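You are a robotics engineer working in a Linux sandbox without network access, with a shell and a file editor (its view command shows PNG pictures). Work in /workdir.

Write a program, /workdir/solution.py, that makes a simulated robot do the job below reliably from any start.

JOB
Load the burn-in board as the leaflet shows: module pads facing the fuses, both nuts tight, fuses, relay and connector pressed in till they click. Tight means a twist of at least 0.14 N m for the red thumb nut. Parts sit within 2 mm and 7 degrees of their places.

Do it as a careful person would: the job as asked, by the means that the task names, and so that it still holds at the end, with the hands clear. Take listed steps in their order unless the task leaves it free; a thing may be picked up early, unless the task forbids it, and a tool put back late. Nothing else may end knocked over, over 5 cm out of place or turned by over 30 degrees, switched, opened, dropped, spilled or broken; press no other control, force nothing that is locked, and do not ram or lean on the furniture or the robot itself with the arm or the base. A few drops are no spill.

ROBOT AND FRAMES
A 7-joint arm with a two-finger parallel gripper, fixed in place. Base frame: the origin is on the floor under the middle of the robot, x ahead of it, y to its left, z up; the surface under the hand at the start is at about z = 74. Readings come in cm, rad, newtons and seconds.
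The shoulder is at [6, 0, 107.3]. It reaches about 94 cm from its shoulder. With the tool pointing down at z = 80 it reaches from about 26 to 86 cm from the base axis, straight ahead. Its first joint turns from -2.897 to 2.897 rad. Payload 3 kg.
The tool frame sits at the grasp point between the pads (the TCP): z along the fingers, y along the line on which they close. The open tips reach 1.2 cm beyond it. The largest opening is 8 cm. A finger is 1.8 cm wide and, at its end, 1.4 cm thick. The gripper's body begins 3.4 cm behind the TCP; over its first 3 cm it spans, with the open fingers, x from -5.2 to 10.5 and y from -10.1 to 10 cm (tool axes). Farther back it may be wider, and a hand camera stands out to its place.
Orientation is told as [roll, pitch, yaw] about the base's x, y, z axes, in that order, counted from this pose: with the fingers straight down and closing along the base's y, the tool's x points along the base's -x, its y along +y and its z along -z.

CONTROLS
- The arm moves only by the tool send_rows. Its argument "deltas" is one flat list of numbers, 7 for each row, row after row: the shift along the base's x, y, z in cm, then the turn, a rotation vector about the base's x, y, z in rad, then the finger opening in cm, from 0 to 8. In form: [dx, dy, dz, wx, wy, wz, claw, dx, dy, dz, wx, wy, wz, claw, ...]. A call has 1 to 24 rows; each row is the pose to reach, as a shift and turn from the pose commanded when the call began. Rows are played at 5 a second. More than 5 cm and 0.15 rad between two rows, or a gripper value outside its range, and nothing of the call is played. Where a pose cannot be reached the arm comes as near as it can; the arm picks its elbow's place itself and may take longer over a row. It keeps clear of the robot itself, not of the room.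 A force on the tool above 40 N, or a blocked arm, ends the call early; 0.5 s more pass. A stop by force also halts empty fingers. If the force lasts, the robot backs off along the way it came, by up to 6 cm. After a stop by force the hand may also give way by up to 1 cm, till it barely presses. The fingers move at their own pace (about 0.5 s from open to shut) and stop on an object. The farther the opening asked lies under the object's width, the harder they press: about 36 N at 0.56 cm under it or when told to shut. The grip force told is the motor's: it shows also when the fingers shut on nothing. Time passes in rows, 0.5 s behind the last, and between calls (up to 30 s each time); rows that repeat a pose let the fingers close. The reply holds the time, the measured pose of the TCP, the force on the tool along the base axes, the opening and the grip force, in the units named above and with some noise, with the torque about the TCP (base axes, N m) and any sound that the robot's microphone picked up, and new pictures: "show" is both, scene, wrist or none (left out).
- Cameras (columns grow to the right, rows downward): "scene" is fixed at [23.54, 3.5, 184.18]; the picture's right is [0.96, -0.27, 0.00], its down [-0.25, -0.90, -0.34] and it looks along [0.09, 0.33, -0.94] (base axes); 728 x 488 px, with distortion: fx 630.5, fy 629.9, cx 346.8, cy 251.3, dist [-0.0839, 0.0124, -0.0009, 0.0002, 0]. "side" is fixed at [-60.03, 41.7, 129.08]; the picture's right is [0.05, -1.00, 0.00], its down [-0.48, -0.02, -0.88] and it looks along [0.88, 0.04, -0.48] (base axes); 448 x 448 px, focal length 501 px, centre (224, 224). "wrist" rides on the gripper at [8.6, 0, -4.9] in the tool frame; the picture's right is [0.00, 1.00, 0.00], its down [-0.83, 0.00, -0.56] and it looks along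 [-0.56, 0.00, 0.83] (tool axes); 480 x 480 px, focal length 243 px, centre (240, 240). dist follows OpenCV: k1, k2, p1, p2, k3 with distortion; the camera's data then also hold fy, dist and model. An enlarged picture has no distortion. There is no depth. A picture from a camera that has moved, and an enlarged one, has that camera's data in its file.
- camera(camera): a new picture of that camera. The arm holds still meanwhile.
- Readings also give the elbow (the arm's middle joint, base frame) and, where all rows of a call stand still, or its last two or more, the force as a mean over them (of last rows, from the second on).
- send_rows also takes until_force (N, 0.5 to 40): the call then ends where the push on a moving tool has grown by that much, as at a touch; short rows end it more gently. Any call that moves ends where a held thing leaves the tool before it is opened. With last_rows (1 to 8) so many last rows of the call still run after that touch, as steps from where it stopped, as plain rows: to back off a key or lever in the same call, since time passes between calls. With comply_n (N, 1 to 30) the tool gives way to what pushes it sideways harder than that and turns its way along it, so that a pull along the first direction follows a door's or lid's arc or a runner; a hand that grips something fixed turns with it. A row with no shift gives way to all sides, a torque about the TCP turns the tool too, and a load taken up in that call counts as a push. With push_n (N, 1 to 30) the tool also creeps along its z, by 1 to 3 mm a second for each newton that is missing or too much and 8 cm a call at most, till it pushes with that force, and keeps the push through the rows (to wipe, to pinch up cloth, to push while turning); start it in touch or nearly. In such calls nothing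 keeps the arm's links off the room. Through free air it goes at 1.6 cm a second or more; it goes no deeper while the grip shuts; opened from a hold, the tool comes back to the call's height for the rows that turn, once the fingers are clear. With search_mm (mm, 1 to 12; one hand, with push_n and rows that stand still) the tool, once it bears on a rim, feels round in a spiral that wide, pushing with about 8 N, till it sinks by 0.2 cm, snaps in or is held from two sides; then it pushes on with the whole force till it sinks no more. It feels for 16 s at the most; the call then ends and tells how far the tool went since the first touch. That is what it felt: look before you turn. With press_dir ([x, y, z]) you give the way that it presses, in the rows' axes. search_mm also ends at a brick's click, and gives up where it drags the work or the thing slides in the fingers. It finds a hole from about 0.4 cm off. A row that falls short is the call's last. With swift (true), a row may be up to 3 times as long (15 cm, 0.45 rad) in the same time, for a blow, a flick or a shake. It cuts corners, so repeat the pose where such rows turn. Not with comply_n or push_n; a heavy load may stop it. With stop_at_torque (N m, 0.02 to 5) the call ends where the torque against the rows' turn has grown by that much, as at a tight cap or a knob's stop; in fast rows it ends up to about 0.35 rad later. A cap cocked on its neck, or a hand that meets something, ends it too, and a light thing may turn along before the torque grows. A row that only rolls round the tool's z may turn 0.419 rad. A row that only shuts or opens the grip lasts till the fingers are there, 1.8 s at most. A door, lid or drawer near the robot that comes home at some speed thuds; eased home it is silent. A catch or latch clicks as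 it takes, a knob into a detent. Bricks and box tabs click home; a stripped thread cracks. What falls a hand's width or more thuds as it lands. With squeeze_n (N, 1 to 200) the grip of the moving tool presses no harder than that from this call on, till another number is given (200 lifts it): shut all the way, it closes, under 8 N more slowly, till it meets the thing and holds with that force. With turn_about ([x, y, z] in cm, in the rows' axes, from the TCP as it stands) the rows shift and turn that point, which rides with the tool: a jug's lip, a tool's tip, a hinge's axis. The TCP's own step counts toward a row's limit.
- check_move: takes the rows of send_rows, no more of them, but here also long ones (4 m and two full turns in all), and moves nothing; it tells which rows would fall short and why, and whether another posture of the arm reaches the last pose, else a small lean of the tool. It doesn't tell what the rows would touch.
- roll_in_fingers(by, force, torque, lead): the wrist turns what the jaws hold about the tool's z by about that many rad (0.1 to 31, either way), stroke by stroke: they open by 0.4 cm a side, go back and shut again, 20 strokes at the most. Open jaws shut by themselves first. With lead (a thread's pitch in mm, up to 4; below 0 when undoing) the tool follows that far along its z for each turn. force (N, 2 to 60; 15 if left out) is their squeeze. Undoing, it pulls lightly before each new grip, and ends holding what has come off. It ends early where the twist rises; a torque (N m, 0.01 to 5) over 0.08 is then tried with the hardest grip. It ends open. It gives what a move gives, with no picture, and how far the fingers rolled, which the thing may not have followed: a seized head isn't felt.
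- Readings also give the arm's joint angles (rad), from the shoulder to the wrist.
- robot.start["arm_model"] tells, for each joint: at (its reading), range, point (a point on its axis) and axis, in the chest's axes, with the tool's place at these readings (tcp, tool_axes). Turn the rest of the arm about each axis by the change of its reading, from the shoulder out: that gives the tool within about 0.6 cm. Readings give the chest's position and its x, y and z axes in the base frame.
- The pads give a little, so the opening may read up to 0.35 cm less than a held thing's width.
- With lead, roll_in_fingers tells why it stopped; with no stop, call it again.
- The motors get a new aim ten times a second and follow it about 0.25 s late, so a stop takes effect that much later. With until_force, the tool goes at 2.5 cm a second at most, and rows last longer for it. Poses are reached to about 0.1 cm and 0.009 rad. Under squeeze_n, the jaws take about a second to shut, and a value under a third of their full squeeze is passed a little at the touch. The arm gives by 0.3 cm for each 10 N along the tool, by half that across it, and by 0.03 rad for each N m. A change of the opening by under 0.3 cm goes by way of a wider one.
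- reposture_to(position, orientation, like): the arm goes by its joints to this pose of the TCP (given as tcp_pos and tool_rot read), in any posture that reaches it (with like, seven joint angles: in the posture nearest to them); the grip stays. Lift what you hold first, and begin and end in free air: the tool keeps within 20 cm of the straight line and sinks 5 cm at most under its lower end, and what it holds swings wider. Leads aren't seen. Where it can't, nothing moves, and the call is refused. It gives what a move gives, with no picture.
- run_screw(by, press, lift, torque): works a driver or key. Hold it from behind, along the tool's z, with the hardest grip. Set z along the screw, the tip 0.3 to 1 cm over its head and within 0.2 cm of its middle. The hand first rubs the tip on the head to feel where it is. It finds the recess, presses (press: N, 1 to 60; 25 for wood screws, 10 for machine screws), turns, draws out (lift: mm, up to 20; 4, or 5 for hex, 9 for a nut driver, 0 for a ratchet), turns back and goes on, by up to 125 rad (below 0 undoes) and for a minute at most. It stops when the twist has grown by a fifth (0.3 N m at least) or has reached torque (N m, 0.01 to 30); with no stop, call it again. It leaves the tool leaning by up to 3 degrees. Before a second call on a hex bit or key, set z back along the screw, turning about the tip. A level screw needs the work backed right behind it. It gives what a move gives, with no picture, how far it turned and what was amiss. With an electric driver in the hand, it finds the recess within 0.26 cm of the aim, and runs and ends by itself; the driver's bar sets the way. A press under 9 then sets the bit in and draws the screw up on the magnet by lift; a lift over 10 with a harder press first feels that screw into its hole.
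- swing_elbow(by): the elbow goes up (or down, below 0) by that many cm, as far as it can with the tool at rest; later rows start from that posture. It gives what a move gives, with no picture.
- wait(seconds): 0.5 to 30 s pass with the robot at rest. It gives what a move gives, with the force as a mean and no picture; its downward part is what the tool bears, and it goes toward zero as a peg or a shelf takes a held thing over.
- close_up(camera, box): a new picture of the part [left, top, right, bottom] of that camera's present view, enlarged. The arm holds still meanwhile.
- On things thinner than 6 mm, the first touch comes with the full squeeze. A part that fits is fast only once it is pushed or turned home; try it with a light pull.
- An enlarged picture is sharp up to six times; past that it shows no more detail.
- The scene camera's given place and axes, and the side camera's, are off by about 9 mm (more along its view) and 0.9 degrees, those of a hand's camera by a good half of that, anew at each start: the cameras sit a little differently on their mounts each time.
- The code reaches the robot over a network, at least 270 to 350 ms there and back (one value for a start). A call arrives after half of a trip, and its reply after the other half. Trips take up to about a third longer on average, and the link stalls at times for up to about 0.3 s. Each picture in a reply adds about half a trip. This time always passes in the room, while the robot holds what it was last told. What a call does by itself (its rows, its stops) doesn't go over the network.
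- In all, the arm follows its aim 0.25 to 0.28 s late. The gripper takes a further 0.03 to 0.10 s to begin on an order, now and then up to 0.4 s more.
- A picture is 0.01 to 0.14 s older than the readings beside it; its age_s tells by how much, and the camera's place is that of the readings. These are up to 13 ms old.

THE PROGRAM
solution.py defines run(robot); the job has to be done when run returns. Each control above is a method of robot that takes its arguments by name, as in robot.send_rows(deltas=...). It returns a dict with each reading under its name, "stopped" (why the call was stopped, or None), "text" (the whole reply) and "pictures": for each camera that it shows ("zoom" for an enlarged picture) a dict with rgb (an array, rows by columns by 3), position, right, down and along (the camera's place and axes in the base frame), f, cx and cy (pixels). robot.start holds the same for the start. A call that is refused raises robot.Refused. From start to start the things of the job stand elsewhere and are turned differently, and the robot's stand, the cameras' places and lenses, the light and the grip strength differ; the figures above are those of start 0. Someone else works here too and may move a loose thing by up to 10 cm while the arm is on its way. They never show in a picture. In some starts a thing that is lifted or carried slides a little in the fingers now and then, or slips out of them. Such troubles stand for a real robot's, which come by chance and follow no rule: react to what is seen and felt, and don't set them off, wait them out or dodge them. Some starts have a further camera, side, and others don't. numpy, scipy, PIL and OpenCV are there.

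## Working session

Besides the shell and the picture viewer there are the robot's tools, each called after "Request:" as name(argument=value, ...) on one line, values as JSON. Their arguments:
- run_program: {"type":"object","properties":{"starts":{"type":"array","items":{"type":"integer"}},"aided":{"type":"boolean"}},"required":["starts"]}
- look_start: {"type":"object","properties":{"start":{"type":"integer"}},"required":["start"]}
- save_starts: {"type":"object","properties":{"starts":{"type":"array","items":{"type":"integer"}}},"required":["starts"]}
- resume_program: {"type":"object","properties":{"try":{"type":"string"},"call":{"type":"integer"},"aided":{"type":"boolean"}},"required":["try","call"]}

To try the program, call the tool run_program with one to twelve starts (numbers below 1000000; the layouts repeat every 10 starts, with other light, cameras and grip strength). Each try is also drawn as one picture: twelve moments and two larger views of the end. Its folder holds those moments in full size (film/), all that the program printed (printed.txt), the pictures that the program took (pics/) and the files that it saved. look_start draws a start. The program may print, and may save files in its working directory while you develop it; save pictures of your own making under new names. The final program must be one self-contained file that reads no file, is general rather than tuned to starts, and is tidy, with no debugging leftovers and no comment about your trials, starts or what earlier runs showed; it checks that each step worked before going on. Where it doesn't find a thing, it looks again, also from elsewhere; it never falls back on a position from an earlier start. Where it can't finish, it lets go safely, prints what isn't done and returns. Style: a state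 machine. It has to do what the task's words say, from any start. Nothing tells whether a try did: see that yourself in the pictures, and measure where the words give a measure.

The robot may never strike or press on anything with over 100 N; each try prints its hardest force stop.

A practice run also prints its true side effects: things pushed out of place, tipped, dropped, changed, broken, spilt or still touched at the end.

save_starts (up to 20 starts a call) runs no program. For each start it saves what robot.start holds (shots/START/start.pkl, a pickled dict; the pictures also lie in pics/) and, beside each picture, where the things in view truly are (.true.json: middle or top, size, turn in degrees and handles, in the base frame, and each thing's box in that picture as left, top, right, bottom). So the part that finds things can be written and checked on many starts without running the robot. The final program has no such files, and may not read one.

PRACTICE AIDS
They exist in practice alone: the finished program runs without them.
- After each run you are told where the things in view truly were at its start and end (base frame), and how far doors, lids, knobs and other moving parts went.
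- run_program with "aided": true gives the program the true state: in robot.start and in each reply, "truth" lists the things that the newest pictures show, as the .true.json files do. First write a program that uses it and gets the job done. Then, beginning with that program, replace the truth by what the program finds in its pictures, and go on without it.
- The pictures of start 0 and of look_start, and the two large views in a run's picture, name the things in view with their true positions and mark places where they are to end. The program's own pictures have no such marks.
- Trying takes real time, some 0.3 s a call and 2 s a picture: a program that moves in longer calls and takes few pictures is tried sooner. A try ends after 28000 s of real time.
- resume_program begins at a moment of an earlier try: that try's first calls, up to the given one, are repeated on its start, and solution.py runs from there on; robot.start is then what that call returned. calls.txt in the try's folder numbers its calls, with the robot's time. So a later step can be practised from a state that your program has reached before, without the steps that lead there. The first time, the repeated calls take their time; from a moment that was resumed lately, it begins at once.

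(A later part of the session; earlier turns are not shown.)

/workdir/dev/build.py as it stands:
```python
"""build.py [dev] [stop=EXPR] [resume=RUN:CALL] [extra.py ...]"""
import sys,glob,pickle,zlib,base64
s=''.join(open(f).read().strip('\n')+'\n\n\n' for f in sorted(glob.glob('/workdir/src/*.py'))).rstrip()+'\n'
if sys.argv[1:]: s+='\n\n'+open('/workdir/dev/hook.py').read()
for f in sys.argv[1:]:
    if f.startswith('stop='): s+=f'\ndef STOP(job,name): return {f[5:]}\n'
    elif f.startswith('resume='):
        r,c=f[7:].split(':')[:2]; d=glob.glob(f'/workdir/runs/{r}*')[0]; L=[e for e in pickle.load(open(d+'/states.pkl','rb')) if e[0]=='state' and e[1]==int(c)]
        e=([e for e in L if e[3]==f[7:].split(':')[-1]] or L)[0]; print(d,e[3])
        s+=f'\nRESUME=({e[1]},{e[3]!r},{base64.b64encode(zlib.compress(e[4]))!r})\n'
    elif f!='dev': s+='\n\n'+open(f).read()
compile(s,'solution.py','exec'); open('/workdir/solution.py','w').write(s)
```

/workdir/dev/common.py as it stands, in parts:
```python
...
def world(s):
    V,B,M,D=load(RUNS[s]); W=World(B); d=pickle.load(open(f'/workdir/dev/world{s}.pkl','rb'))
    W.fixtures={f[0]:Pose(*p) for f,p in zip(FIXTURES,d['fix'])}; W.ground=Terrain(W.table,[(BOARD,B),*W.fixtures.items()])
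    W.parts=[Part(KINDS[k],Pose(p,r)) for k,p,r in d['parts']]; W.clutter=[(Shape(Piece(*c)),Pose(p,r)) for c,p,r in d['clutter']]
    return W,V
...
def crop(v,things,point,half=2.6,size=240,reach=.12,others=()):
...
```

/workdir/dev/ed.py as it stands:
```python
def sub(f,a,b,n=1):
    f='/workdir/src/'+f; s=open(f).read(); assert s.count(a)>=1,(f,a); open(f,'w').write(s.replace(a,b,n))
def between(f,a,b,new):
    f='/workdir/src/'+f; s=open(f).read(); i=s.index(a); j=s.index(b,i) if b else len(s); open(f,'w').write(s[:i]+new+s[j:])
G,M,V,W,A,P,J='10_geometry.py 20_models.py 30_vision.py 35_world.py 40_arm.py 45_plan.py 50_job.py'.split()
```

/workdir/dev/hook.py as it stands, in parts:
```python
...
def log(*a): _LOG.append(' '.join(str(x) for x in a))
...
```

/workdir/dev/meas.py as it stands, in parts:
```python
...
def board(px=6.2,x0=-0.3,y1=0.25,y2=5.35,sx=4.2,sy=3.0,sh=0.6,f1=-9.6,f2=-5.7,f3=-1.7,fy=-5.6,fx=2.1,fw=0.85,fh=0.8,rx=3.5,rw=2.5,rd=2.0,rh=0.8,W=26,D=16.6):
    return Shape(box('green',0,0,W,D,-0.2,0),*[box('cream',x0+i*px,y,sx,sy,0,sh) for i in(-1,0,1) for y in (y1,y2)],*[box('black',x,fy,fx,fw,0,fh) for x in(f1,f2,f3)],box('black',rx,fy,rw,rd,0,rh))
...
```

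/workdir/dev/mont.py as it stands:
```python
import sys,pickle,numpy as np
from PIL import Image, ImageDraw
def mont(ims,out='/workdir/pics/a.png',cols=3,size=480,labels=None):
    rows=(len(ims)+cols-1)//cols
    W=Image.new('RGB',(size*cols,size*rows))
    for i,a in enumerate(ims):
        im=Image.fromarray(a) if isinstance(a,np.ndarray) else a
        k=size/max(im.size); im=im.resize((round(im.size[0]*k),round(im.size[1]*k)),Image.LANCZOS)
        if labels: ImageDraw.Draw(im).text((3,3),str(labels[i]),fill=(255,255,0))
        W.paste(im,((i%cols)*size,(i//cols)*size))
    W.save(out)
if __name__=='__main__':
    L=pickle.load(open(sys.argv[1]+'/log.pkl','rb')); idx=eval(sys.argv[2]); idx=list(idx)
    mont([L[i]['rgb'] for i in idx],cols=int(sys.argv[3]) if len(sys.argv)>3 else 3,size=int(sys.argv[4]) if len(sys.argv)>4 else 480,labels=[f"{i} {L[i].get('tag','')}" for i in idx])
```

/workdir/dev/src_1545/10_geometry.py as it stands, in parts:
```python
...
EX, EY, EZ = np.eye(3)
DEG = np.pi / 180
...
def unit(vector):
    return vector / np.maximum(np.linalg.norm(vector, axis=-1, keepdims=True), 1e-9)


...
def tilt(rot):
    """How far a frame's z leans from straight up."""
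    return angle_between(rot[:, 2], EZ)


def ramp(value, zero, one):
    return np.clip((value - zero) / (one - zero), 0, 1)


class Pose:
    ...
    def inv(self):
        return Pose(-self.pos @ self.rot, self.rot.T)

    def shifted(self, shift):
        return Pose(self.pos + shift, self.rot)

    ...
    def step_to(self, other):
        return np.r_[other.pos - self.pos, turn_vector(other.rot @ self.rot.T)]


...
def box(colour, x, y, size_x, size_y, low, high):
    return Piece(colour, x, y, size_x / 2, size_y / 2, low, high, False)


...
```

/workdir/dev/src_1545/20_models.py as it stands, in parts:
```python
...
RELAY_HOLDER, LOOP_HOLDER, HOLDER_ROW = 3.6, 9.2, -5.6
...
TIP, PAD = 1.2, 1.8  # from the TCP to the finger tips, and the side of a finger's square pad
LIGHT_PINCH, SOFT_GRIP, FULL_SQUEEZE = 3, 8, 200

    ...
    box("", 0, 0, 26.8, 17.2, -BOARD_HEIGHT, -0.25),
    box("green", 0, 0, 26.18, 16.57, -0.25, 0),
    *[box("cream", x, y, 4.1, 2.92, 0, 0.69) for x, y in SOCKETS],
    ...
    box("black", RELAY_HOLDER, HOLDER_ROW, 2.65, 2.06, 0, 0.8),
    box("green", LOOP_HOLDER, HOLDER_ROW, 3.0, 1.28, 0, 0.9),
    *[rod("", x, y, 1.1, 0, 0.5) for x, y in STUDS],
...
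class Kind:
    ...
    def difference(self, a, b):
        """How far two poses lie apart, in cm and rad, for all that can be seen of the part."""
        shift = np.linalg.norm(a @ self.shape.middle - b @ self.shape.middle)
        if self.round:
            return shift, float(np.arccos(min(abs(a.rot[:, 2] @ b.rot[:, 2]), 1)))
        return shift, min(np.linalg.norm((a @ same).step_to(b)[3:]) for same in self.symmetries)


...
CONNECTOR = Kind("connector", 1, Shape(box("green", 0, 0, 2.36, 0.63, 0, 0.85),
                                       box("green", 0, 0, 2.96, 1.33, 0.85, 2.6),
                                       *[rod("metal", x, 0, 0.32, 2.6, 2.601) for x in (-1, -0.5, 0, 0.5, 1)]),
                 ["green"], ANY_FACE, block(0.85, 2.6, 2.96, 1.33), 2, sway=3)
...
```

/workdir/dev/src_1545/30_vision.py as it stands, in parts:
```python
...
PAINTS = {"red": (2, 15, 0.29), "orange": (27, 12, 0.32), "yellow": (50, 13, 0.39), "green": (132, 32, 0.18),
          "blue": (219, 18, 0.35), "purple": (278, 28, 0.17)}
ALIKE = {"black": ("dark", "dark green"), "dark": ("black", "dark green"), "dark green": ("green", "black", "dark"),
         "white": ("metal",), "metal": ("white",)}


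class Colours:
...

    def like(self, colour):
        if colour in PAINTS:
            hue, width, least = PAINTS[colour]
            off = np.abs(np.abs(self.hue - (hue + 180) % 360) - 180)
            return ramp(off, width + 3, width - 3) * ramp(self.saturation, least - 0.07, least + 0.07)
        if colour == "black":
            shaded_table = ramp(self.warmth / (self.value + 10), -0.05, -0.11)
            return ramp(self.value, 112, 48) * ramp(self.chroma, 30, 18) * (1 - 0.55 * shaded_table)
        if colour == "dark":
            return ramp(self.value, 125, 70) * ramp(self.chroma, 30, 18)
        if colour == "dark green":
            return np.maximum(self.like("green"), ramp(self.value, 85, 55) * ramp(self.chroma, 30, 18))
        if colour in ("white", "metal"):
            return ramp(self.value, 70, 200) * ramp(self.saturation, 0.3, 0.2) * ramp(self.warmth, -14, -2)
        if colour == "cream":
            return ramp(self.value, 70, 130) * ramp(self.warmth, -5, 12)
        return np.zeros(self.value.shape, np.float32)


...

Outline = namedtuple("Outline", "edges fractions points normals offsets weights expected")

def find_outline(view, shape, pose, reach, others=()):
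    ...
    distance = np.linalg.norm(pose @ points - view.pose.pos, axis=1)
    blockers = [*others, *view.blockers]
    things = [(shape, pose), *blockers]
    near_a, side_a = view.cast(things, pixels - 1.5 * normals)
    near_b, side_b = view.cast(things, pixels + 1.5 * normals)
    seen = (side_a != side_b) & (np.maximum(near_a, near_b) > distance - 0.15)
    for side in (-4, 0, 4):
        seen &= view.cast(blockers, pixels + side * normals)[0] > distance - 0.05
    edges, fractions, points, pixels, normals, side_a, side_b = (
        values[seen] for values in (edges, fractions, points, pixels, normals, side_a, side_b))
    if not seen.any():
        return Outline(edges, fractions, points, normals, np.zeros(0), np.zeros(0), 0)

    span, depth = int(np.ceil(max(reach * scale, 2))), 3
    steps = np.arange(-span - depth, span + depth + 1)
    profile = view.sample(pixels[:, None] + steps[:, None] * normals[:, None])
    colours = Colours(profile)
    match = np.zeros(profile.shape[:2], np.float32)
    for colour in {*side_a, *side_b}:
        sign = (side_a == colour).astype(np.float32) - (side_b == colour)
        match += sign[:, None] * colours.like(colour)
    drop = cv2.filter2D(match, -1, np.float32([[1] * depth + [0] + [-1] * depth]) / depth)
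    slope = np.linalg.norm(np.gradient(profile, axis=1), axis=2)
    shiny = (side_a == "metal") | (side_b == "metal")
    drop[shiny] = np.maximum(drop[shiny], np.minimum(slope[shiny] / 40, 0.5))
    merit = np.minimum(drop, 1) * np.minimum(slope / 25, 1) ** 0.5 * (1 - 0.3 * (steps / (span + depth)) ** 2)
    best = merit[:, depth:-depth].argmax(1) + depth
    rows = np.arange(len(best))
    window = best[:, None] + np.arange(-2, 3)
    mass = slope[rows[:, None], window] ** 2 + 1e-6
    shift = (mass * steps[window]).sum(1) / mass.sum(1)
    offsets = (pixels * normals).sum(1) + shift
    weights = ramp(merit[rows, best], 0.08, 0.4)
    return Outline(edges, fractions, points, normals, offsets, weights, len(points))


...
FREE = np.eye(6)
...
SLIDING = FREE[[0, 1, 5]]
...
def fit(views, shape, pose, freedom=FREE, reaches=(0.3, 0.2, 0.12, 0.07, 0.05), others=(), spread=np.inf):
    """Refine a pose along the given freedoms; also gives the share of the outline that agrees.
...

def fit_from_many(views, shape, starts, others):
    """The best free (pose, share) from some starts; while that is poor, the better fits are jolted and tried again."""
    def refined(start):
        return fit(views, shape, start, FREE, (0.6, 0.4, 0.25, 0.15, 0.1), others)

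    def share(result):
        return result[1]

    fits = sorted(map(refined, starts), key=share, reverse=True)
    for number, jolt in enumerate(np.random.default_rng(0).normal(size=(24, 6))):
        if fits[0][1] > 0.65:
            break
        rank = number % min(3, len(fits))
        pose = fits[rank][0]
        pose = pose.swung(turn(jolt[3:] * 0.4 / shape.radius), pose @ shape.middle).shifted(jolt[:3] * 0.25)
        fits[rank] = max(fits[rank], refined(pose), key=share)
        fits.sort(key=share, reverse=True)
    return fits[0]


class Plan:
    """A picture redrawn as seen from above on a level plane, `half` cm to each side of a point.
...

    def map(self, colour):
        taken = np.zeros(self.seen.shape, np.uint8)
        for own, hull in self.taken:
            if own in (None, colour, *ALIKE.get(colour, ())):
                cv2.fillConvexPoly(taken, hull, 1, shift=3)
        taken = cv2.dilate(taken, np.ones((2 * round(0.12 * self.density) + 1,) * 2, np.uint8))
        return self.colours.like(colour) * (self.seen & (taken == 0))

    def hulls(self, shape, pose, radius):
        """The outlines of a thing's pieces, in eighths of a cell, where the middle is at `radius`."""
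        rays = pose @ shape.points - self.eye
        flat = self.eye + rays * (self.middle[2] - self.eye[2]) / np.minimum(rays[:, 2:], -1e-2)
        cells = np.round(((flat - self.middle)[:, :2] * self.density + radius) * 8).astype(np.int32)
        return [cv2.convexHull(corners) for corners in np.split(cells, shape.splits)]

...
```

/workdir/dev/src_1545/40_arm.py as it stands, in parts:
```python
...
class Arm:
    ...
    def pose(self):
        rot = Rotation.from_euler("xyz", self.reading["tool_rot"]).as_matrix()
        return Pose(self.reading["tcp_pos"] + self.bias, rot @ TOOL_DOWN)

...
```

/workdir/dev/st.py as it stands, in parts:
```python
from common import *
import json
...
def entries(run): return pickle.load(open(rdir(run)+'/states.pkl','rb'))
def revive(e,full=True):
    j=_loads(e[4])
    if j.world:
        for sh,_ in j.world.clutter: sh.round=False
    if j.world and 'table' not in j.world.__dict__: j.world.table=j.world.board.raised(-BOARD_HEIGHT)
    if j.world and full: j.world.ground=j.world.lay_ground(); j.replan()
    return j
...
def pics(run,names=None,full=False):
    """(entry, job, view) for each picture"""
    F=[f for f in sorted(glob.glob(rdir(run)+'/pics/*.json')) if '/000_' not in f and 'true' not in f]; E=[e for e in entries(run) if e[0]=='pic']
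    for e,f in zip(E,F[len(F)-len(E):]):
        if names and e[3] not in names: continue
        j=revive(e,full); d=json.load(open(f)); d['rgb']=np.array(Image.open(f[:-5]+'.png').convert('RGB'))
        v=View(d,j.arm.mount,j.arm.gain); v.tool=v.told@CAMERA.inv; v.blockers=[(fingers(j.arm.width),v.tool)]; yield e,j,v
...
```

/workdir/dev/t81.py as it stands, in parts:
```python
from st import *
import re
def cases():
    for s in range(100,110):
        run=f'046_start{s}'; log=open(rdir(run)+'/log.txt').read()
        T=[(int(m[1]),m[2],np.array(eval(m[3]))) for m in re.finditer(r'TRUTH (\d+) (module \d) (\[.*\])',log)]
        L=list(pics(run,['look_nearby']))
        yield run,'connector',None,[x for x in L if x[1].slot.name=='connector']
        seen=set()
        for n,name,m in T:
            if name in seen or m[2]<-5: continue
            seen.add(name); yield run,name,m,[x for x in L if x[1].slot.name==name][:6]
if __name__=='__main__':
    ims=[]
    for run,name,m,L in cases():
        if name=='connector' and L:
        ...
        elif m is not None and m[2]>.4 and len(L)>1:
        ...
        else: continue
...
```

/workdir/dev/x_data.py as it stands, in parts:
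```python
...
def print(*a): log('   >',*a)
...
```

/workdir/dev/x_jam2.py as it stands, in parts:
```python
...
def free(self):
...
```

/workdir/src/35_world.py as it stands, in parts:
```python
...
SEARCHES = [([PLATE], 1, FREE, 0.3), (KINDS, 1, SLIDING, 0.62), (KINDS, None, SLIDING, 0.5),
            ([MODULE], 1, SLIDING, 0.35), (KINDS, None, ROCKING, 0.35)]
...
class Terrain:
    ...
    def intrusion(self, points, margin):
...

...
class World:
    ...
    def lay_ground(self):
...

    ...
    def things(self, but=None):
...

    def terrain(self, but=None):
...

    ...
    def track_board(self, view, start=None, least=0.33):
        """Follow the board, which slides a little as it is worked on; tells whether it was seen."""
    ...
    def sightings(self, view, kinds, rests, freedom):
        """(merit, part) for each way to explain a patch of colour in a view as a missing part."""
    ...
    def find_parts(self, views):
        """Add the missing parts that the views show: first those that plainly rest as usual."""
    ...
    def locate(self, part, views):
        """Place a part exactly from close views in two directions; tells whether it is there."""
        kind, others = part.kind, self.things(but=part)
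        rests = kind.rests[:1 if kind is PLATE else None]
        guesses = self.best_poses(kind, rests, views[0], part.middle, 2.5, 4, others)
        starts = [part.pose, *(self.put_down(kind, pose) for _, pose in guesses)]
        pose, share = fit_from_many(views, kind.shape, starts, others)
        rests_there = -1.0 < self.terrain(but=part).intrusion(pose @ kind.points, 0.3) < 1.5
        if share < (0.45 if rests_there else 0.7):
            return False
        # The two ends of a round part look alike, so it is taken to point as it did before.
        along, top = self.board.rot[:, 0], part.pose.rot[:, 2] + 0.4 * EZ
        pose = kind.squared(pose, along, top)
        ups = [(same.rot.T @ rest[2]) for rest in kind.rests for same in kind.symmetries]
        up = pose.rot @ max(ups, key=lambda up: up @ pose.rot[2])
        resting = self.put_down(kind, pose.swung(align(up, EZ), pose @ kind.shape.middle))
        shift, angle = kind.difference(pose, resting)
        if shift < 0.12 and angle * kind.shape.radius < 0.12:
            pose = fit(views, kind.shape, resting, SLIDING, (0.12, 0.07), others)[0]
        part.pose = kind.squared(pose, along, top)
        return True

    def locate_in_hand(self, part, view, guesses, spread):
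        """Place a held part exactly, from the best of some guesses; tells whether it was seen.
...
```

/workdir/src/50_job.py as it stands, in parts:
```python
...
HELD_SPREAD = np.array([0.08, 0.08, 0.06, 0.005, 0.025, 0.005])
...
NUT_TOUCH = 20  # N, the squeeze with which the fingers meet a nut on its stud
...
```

```bash
cd /workdir/dev; PYTHONPATH=. python3 - <<'E'
from ed import *
sub(M,'box("green", 0, 0, 26.18, 16.57, -0.25, 0),','box("board", 0, 0, 26.18, 16.57, -0.25, 0),')
sub(V,'''"blue": (219, 18, 0.35), "purple": (278, 28, 0.17)}
ALIKE = {"black": ("dark", "dark green"), "dark": ("black", "dark green"), "dark green": ("green", "black", "dark"),
         "white": ("metal",), "metal": ("white",)}
''','''"blue": (219, 18, 0.35), "purple": (278, 28, 0.17)}
ALIKE = {"black": ("dark", "dark green"), "dark": ("black", "dark green"), "white": ("metal",), "metal": ("white",),
         "dark green": ("green", "board", "black", "dark")}
''')
sub(V,'''    def like(self, colour):
        if colour in PAINTS:''','''    def like(self, colour):
        if colour == "board":
            return self.like("green")
        if colour in PAINTS:''')
sub(V,'''    shiny = (side_a == "metal") | (side_b == "metal")
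    drop[shiny] = np.maximum(drop[shiny], np.minimum(slope[shiny] / 40, 0.5))
''','''    # Shiny metal, and green before the green board, show by any edge.
    vague = np.array(["metal" in sides or {*sides} == {"green", "board"} for sides in zip(side_a, side_b)])
    drop[vague] = np.maximum(drop[vague], np.minimum(slope[vague] / 40, 0.5))
''')
between(V,"    def map(self, colour):","    def hulls(",'''    def free(self, *colours):
        """Where no known thing of these colours is in view."""
        taken = np.zeros(self.seen.shape, np.uint8)
        for own, hull in self.taken:
            if own in colours:
                cv2.fillConvexPoly(taken, hull, 1, shift=3)
        return cv2.dilate(taken, np.ones((2 * round(0.12 * self.density) + 1,) * 2, np.uint8)) == 0

    def map(self, colour):
        like = self.colours.like(colour) * (self.seen & self.free(None, colour, *ALIKE.get(colour, ())))
        if colour == "green" and not self.free("board").all():
            # Before the board, a green part shows only by being lighter than that.
            value = cv2.morphologyEx(self.colours.value, cv2.MORPH_OPEN, np.ones((round(0.25 * self.density),) * 2))
            total, weight = (cv2.GaussianBlur(image, None, 2 * self.density) for image in (like * value, like))
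            like = like * np.maximum(self.free("board"), ramp(value * weight / (total + 1), 1.03, 1.15))
        return like

''')
E
cat > t83.py <<'E'
from t81 import *
ims=[]
for run,name,m,L in cases():
    if name!='connector' or run[-1] not in '0123578': continue
    j=L[0][1]; W=j.world; B=W.board; W.parts=[p for p in W.parts if p is not j.part]; txt=run[-1]
    for e,_,v in L[:2]:
        b=(0,None,''); false=0
        for k,(kinds,rests,fr,least) in enumerate(SEARCHES[1:],1):
            if CONNECTOR not in kinds: continue
            for merit,p in W.sightings(v,[CONNECTOR],rests,fr):
                if np.linalg.norm((B.inv@p.middle)[:2]-(12,-6))>6: false=max(false,merit)
                elif merit/least>b[0]: b=(merit/least,p,f'{merit:.2f}r{k} {(B.inv@p.middle).round(1)} t{tilt(p.pose.rot)/DEG:.0f}')
        txt+=f' | {b[2]} false {false:.2f}'
        at=B@np.array([12,-6,1.]); ims.append(crop(v,[(CONNECTOR.shape,b[1].pose)] if b[1] else [],at,5,220))
    pl=Plan(L[0][2],at,5,11,W.things()); ims.append(cv2.resize(np.dstack([pl.map('green')*255]*3).astype('u1'),(220,220)))
    print(txt)
ims+=[ims[0]*0]*(-len(ims)%6)
cv2.imwrite('/workdir/pics/a.png',np.vstack([np.hstack(ims[i:i+6]) for i in range(0,len(ims),6)])[...,::-1])
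E
python3 t83.py
```

```text
Traceback (most recent call last):
  File "/workdir/dev/t83.py", line 10, in <module>
    for merit,p in W.sightings(v,[CONNECTOR],rests,fr):
                   ~~~~~~~~~~~^^^^^^^^^^^^^^^^^^^^^^^^
  File "/workdir/src/35_world.py", line 200, in sightings
    poses = self.best_poses(kind, kind.rests[:rests], view, patch.middle, 0.8 + 0.5 * radius, 3, known)
  File "/workdir/src/35_world.py", line 172, in best_poses
    floor = self.ground.floor(point)
            ^^^^^^^^^^^^^^^^^
AttributeError: 'NoneType' object has no attribute 'floor'
```

View /workdir/pics/a.png

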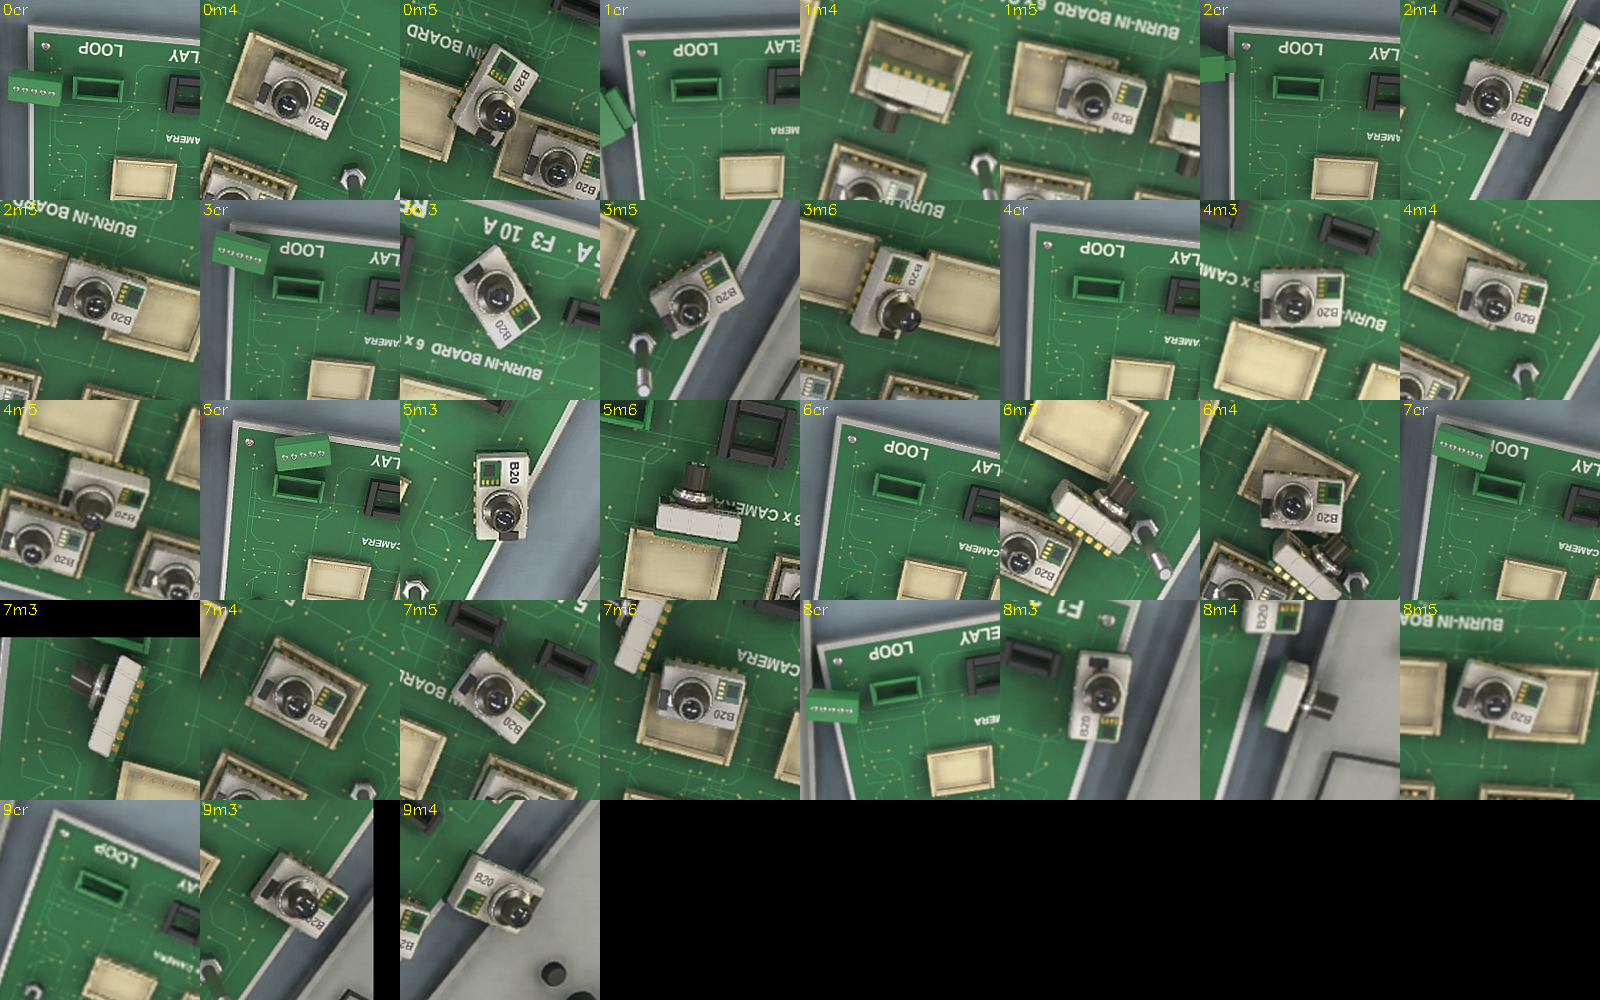

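```bash
cd /workdir/dev; PYTHONPATH=. python3 - <<'E'
from ed import *
sub(M,'box("green", LOOP_HOLDER','box("board", LOOP_HOLDER')
E
sed -i 's/txt=run\[-1\]$/txt=run[-1]; W.ground=W.lay_ground()/' t83.py; python3 t83.py
```

```text
0 | 0.84r4 [12.9 -5.4  1.3] t175 false 0.00 | 0.48r4 [13.6 -5.6  1.4] t162 false 0.42
1 | 0.85r4 [15.  -3.8 -0.7] t89 false 0.00 |  false 0.00
2 | 0.44r4 [14.6 -6.4 -0.2] t102 false 0.00 |  false 0.00
3 | 0.90r4 [12.7 -7.3  1.3] t175 false 0.00 | 0.61r4 [12.7 -7.3  1.3] t175 false 0.27
5 | 0.97r4 [ 9.3 -7.7  1.3] t175 false 0.00 | 0.91r4 [ 9.5 -7.8  1.3] t176 false 0.00
7 | 0.75r4 [11.7 -7.4  1.3] t173 false 0.00 | 0.80r4 [11.9 -7.5  1.3] t175 false 0.42
8 | 0.83r4 [13.2 -5.2  1.1] t174 false 0.00 | 0.51r4 [13.3 -5.3  1.2] t102 false 0.00
```

```bash
cd /workdir/dev; cat > t84.py <<'E'
from t81 import *
ims=[]
for s in '03578':
    run='046_start10'+s; L=[x for x in pics(run,['look_nearby','look_at_slot']) if x[1].slot.name=='connector']
    j=L[-1][1]; W=j.world; B=W.board; W.parts=[p for p in W.parts if p is not j.part]; W.ground=W.lay_ground()
    n=len(W.parts); W.find_parts([L[-2][2]]); p=W.parts[-1]
    t0=tilt(p.pose.rot)/DEG; views=[L[0][2],L[-1][2]]; ok=W.locate(p,views)
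    print(s,[x[0][3] for x in L],len(W.parts)-n,ok,round(t0),(B.inv@p.middle).round(2),round(tilt(p.pose.rot)/DEG),[round(fit(views,CONNECTOR.shape,q,FREE,(.25,.15,.1),W.things(but=p))[1],2) for q in (p.pose,p.pose@CONNECTOR.flip)])
    ims.append(np.vstack([crop(v,[(CONNECTOR.shape,p.pose)],p.middle,2.8,240) for v in views]))
cv2.imwrite('/workdir/pics/a.png',np.hstack(ims)[...,::-1])
E
python3 t84.py
```

```text
0 ['look_at_slot', 'look_nearby', 'look_nearby'] 1 True 180 [12.79 -5.67  1.3 ] 0 [0.91, 0.86]
3 ['look_at_slot', 'look_nearby', 'look_nearby'] 1 True 0 [12.55 -7.54  1.47] 1 [0.96, 0.96]
5 ['look_at_slot', 'look_nearby', 'look_nearby'] 1 True 0 [ 9.3  -7.99  1.3 ] 0 [0.91, 0.46]
7 ['look_at_slot', 'look_nearby', 'look_nearby'] 1 True 180 [11.69 -7.65  1.3 ] 0 [0.98, 0.48]
8 ['look_at_slot', 'look_nearby', 'look_nearby'] 1 True 0 [12.97 -5.56  1.3 ] 0 [0.91, 0.84]
```

```bash
cd /workdir/dev; cp ../src/30_vision.py /tmp/v.py; PYTHONPATH=. python3 - <<'E'
from ed import *
sub(V,'''            if own in colours:
                cv2.fillConvexPoly(taken, hull, 1, shift=3)
''','''            if own in colours or own == "cream":  # the sockets hide the board under them
                cv2.fillConvexPoly(taken, hull, int(own in colours), shift=3)
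''')
E
python3 t74.py 039_start105 module "(0,2.8,1.5)" 101:106
```

```text
102 patches [0.2, 2.1] scale 18.0
     0.32 [-1.   1.9  1.4] 119 [0.39, 0.3]
     0.28 [-0.9  2.1  1.6] 95 [0.28, 0.23]
     0.25 [-1.4  1.5  1.4] 119 [0.14, 0.14]
105 patches [0.5, 1.2] scale 16.1
     0.26 [-1.4  2.   2.3] 95 [0.45, 0.48]
     0.19 [-1.4  1.9  2.3] 95 [0.36, 0.39]
     0.19 [-1.6  1.9  1.7] 95 [0.25, 0.26]
```

```bash
cd /workdir/dev; cat > t85.py <<'E'
from st import *
for s in (110,111,112,113,114,115,116,117,119,603,605,608):
    run=f'045_start{s}'; L=[x for x in pics(run,['carry','verify']) if x[1].slot.name=='connector']; E=entries(run); txt=str(s)
    for e,j,v in L:
        nxt=revive([x for x in E if x[0]=='state' and x[1]>=e[1]][0],False); p=j.part; W=j.world; W.ground=W.lay_ground()
        if e[3]=='carry':
            down=unit(EZ-j.arm.pose.rot[2]); _S['shares']=[]; _S['job']=j; p.pose=v.tool@j.held
            ok=W.locate_in_hand(p,v,[v.tool@j.held.shifted(down*k) for k in (0,.3,.6,.9)],HELD_SPREAD)
            txt+=f" hand {ok} {max(_S['shares']):.2f} was {nxt.part.share:.2f} d {nxt.held.step_to(v.tool.inv@p.pose).round(3)}"
        else:
            W.track_board(v); seat=W.board@j.seat; q,sh=fit([v],p.kind.shape,seat,SLIDING,others=W.things(but=p)); txt+=f" verify {sh:.2f} was {nxt.part.share:.2f} off {p.kind.difference(seat,q)[0]:.2f} was {p.kind.difference(nxt.world.board@j.seat,nxt.part.pose)[0]:.2f}"
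    print(txt)
E
(timeout 280 python3 t68.py new 039_start101 039_start103 039_start108 045_start114 > /tmp/o68 &) ; python3 t85.py; sleep 45; cat /tmp/o68
```

```text
start101 missing [] WRONG [] low ['rel0.63'] false ['red0.35', 'hoo0.42', 'mod0.31', 'con0.47']
start103 missing [] WRONG [] low ['red0.63'] false ['hoo0.32', 'red0.32', 'mod0.32']
start108 missing [] WRONG [] low ['con0.65', 'hoo0.63'] false ['red0.32']
start114 missing [] WRONG [] low [] false ['mod0.31', 'red0.33']Traceback (most recent call last):
  File "/workdir/dev/t85.py", line 7, in <module>
    down=unit(EZ-j.arm.pose.rot[2]); _S['shares']=[]; _S['job']=j; p.pose=v.tool@j.held
                                     ^^
NameError: name '_S' is not defined
```

```bash
cd /workdir/dev; sed -i '1a from st import _S' t85.py; cat > t85b.py <<'E'
exec(open('/workdir/dev/common.py').read())
import json
from PIL import Image
src=open('/workdir/dev/st.py').read().replace('from common import *','')
exec(src)
exec(open('/workdir/dev/t85.py').read().replace('from st import *','').replace('from st import _S',''))
E
python3 t85b.py
```

```text
110 hand True 0.52 was 0.81 d [-0.001 -0.001  0.     0.    -0.    -0.   ] verify 0.67 was 0.87 off 0.01 was 0.04
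111 hand True 0.55 was 0.84 d [ 0.012  0.001  0.003 -0.     0.004  0.   ] verify 0.62 was 0.81 off 0.01 was 0.03
112 hand True 0.69 was 0.85 d [ 0.016  0.003 -0.009 -0.001 -0.     0.   ] verify 0.51 was 0.94 off 0.13 was 0.11
113 hand True 0.86 was 0.94 d [-0.026 -0.001  0.003 -0.    -0.005  0.   ] verify 0.65 was 0.95 off 0.01 was 0.02
114 hand True 0.80 was 0.91 d [-0.011  0.001  0.003  0.    -0.002 -0.   ] verify 0.52 was 1.00 off 0.01 was 0.03
115 hand True 0.47 was 0.81 d [ 0.001  0.001 -0.001 -0.     0.     0.   ] verify 0.56 was 1.00 off 0.02 was 0.02
116 hand True 0.66 was 0.90 d [-0.014  0.001 -0.001 -0.    -0.006  0.   ] verify 0.75 was 0.93 off 0.01 was 0.02
117 hand True 0.92 was 0.81 d [ 0.014 -0.005  0.006 -0.     0.005  0.   ] verify 0.64 was 0.95 off 0.01 was 0.01
119 hand True 0.68 was 0.73 d [-0.003  0.01  -0.002 -0.001 -0.002  0.   ] verify 0.65 was 0.78 off 0.01 was 0.02
603 hand True 0.65 was 0.94 d [ 0.007  0.001  0.002 -0.    -0.001  0.   ] verify 0.68 was 0.85 off 0.01 was 0.03
605 hand True 0.54 was 0.87 d [ 0.011 -0.001 -0.002 -0.     0.001 -0.   ] verify 0.68 was 0.96 off 0.03 was 0.02
608 hand True 0.41 was 0.80 d [ 0.015 -0.003 -0.003 -0.     0.003  0.   ] verify 0.64 was 1.00 off 0.01 was 0.01
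```

```bash
cd /workdir/dev; grep -n "expected" ../src/*.py; PYTHONPATH=. python3 - <<'E'
from ed import *
sub(V,'''    vague = np.array(["metal" in sides or {*sides} == {"green", "board"} for sides in zip(side_a, side_b)])
''','''    faint = np.array([{*sides} == {"green", "board"} for sides in zip(side_a, side_b)])
    vague = faint | (side_a == "metal") | (side_b == "metal")
''')
sub(V,'''    return Outline(edges, fractions, points, normals, offsets, weights, len(points))
''','''    return Outline(*(values[~faint | (weights > 0.2)] for values in (points, normals, offsets, weights)))
''')
sub(V,'"edges fractions points normals offsets weights expected"','"points normals offsets weights"')
sub(V,'''    edges, fractions, points, pixels, normals, side_a, side_b = (
        values[seen] for values in (edges, fractions, points, pixels, normals, side_a, side_b))
''','''    points, pixels, normals, side_a, side_b = (values[seen] for values in (points, pixels, normals, side_a, side_b))
''')
sub(V,"Outline(edges, fractions, points, normals, np.zeros(0), np.zeros(0), 0)","Outline(points, normals, np.zeros(0), np.zeros(0))")
E
grep -n "\.edges\|\.fractions" ../src/3*.py ../src/[45]*.py; python3 t85b.py | cut -c1-150 & (python3 t83.py; python3 t84.py) > /tmp/o; wait; cat /tmp/o
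```

```text
../src/30_vision.py:94:Outline = namedtuple("Outline", "edges fractions points normals offsets weights expected")
110 hand True 0.79 was 0.81 d [-0.001 -0.     0.     0.    -0.001 -0.   ] verify 0.86 was 0.87 off 0.01 was 0.04
111 hand True 0.88 was 0.84 d [ 0.011  0.001  0.003 -0.     0.003  0.   ] verify 0.89 was 0.81 off 0.01 was 0.03
112 hand True 0.86 was 0.85 d [ 0.015  0.003 -0.009 -0.001 -0.     0.   ] verify 0.66 was 0.94 off 0.13 was 0.11
113 hand True 0.94 was 0.94 d [-0.026 -0.     0.003 -0.    -0.006 -0.   ] verify 0.86 was 0.95 off 0.01 was 0.02
114 hand True 0.87 was 0.91 d [-0.011  0.001  0.003  0.    -0.002 -0.   ] verify 0.80 was 1.00 off 0.01 was 0.03
115 hand True 0.81 was 0.81 d [ 0.001  0.    -0.001 -0.     0.001  0.   ] verify 0.86 was 1.00 off 0.02 was 0.02
116 hand True 0.87 was 0.90 d [-0.015  0.    -0.001 -0.    -0.006 -0.   ] verify 0.97 was 0.93 off 0.01 was 0.02
117 hand True 0.92 was 0.81 d [ 0.014 -0.005  0.006 -0.     0.005  0.   ] verify 0.81 was 0.95 off 0.01 was 0.01
119 hand True 0.75 was 0.73 d [-0.004  0.01  -0.001 -0.001 -0.002  0.001] verify 0.76 was 0.78 off 0.01 was 0.02
603 hand True 0.94 was 0.94 d [ 0.01   0.     0.    -0.    -0.001  0.   ] verify 0.87 was 0.85 off 0.01 was 0.03
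605 hand True 0.82 was 0.87 d [ 0.011 -0.    -0.002 -0.     0.001  0.   ] verify 0.84 was 0.96 off 0.03 was 0.02
608 hand True 0.73 was 0.80 d [ 0.013 -0.003 -0.003 -0.     0.003  0.   ] verify 0.85 was 1.00 off 0.01 was 0.01
0 ['look_at_slot', 'look_nearby', 'look_nearby'] 1 True 180 [12.79 -5.66  2.13] 179 [0.94, 0.66]Traceback (most recent call last):
  File "/workdir/dev/t83.py", line 14, in <module>
    at=B@np.array([12,-6,1.]); ims.append(crop(v,[(CONNECTOR.shape,b[1].pose)] if b[1] else [],at,5,220))
                                          ~~~~^^^^^^^^^^^^^^^^^^^^^^^^^^^^^^^^^^^^^^^^^^^^^^^^^^^^^^^^^^
  File "/workdir/dev/common.py", line 74, in crop
    if not o.expected: continue
           ^^^^^^^^^^
AttributeError: 'Outline' object has no attribute 'expected'
Traceback (most recent call last):
  File "/workdir/dev/t84.py", line 9, in <module>
    ims.append(np.vstack([crop(v,[(CONNECTOR.shape,p.pose)],p.middle,2.8,240) for v in views]))
                          ~~~~^^^^^^^^^^^^^^^^^^^^^^^^^^^^^^^^^^^^^^^^^^^^^^^
  File "/workdir/dev/common.py", line 74, in crop
    if not o.expected: continue
           ^^^^^^^^^^
AttributeError: 'Outline' object has no attribute 'expected'
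```

```bash
cd /workdir/dev; sed -i 's/if not o.expected: continue/if not len(o.points): continue/' common.py; PYTHONPATH=. python3 - <<'E'
from ed import *
sub(V,'''    return Outline(*(values[~faint | (weights > 0.2)] for values in (points, normals, offsets, weights)))
''','''    kept = ~faint | (weights > 0.2) | (rows % 2 == 0)  # a faint edge that is not found counts by half
    return Outline(points[kept], normals[kept], offsets[kept], weights[kept])
''')
E
python3 t85b.py | sed 's/ d \[[^]]*\]//; s/ off.*//' | tr '\n' ';' & (python3 t83.py; python3 t84.py) > /tmp/o; wait; echo; cat /tmp/o
```

```text
110 hand True 0.61 was 0.81 verify 0.73 was 0.87;111 hand True 0.66 was 0.84 verify 0.74 was 0.81;112 hand True 0.77 was 0.85 verify 0.58 was 0.94;113 hand True 0.91 was 0.94 verify 0.73 was 0.95;114 hand True 0.83 was 0.91 verify 0.64 was 1.00;115 hand True 0.62 was 0.81 verify 0.69 was 1.00;116 hand True 0.74 was 0.90 verify 0.85 was 0.93;117 hand True 0.92 was 0.81 verify 0.71 was 0.95;119 hand True 0.71 was 0.73 verify 0.70 was 0.78;603 hand True 0.78 was 0.94 verify 0.77 was 0.85;605 hand True 0.67 was 0.87 verify 0.75 was 0.96;608 hand True 0.55 was 0.80 verify 0.72 was 1.00;
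0 | 0.87r4 [12.9 -5.4  1.3] t175 false 0.00 | 0.49r4 [12.9 -5.5  1.3] t97 false 0.44
1 | 0.85r4 [15.  -3.8 -0.7] t89 false 0.00 |  false 0.00
2 | 0.44r4 [14.6 -6.4 -0.2] t102 false 0.00 |  false 0.00
3 | 0.90r4 [12.7 -7.3  1.3] t175 false 0.00 | 0.61r4 [12.7 -7.3  1.3] t175 false 0.32
5 | 0.97r4 [ 9.3 -7.7  1.3] t175 false 0.00 | 0.96r4 [ 9.5 -7.8  1.3] t176 false 0.00
7 | 0.75r4 [11.7 -7.4  1.3] t173 false 0.00 | 0.80r4 [11.9 -7.5  1.3] t175 false 0.45
8 | 0.83r4 [13.2 -5.2  1.1] t174 false 0.00 | 0.60r4 [13.3 -5.3  1.2] t102 false 0.00
0 ['look_at_slot', 'look_nearby', 'look_nearby'] 1 True 180 [12.79 -5.67  1.3 ] 0 [0.93, 0.92]
3 ['look_at_slot', 'look_nearby', 'look_nearby'] 1 True 0 [12.58 -7.52  2.32] 178 [0.97, 0.74]
5 ['look_at_slot', 'look_nearby', 'look_nearby'] 1 True 0 [ 9.3  -7.99  1.3 ] 0 [0.92, 0.53]
7 ['look_at_slot', 'look_nearby', 'look_nearby'] 1 True 180 [11.69 -7.65  1.3 ] 0 [0.98, 0.52]
8 ['look_at_slot', 'look_nearby', 'look_nearby'] 1 True 0 [12.97 -5.56  1.3 ] 0 [0.94, 0.9]
```

```bash
cd /workdir/dev; PYTHONPATH=. python3 - <<'E'
from ed import *
between(V,"def fit_from_many(","    for number, jolt",'''def fit_from_many(views, shape, starts, others, penalty):
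    """The best free (pose, share) from some starts; while that is poor, the better fits are jolted and tried again."""
    def refined(start):
        return fit(views, shape, start, FREE, (0.6, 0.4, 0.25, 0.15, 0.1), others)

    def merit(result):
        return result[1] - penalty(result[0])

    fits = sorted(map(refined, starts), key=merit, reverse=True)
''')
sub(V,"refined(pose), key=share)\n        fits.sort(key=share,","refined(pose), key=merit)\n        fits.sort(key=merit,")
sub(W,'''        pose, share = fit_from_many(views, kind.shape, starts, others)
        rests_there = -1.0 < self.terrain(but=part).intrusion(pose @ kind.points, 0.3) < 1.5
        if share < (0.45 if rests_there else 0.7):
''','''        terrain = self.terrain(but=part)

        def hover(pose):
            return -terrain.intrusion(pose @ kind.points, 0.3)

        pose, share = fit_from_many(views, kind.shape, starts, others, lambda pose: 0.2 * np.clip(hover(pose) - 0.3, 0, 1))
        if share < (0.45 if -1.5 < hover(pose) < 1.0 else 0.7):
''')
sub(M,"LIGHT_PINCH, SOFT_GRIP, FULL_SQUEEZE = 3, 8, 200","LIGHT_PINCH, SOFT_GRIP, FULL_SQUEEZE = 3, 7.5, 200")
E
python3 t84.py; OMP_NUM_THREADS=1 python3 t82.py | awk '{printf "%s %s %s %s|", $1,$4,$6,$8}'; echo; grep -n "def GIVEUP" -A4 hook.py | head -6; cd ..; python3 dev/build.py dev/x_drop.py
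```

```text
0 ['look_at_slot', 'look_nearby', 'look_nearby'] 1 True 180 [12.79 -5.67  1.3 ] 0 [0.93, 0.92]
3 ['look_at_slot', 'look_nearby', 'look_nearby'] 1 True 0 [12.55 -7.54  1.47] 1 [0.96, 0.97]
5 ['look_at_slot', 'look_nearby', 'look_nearby'] 1 True 0 [ 9.3  -7.99  1.3 ] 0 [0.92, 0.53]
7 ['look_at_slot', 'look_nearby', 'look_nearby'] 1 True 180 [11.69 -7.65  1.3 ] 0 [0.98, 0.52]
8 ['look_at_slot', 'look_nearby', 'look_nearby'] 1 True 0 [12.97 -5.56  1.3 ] 0 [0.94, 0.9]
0m4 FOUND True 0.09|0m5 FOUND True 0.08|1m4 FOUND True 0.06|1m5 FOUND True 0.06|2m4 FOUND True 0.06|2m5 FOUND True 0.04|3m3 FOUND True 0.07|3m5 FOUND True 0.12|3m6 FOUND True 0.10|4m3 FOUND True 0.11|4m4 FOUND True 0.11|4m5 FOUND True 0.10|5m3 FOUND True 0.14|5m6 FOUND True 0.08|6m3 FOUND True 0.15|6m4 FOUND True 0.13|7m3 FOUND True 0.08|7m4 FOUND True 0.06|7m5 FOUND True 0.10|7m6 FOUND True 0.06|8m3 FOUND True 0.08|8m4 FOUND True 0.12|8m5 FOUND True 0.09|9m3 FOUND True 0.11|9m4 FOUND True 0.09|
65:def GIVEUP(job,name,each=2,early=4,total=9):
66-    k=job.slot.name if job.slot else ''
67-    if name=='choose' and (getattr(job.slot,'clicks',0) or k in('hood 6','module 6')) and _S.get(k,0)>=each: job.done.setdefault(k,None); k=='module 6' and job.done.setdefault('hood 6',None)
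68-    return _S.get(k,0)>=early or _S['bad']>=total
69-def STOP(job,name): return False
```

```bash
cd /workdir; cat >> dev/x_drop.py <<'E'
def print(*a):
    log('   >',*a)
    if str(a[0]).startswith(('real','not done','Trace')) and _S.setdefault('said',0)<2 or a[0]=='real': _S['said']=_S.get('said',0)+1; builtins.print(*a)
E
python3 dev/build.py dev/x_drop.py; cp -r src dev/src_1720
```

```text
(no output)
```

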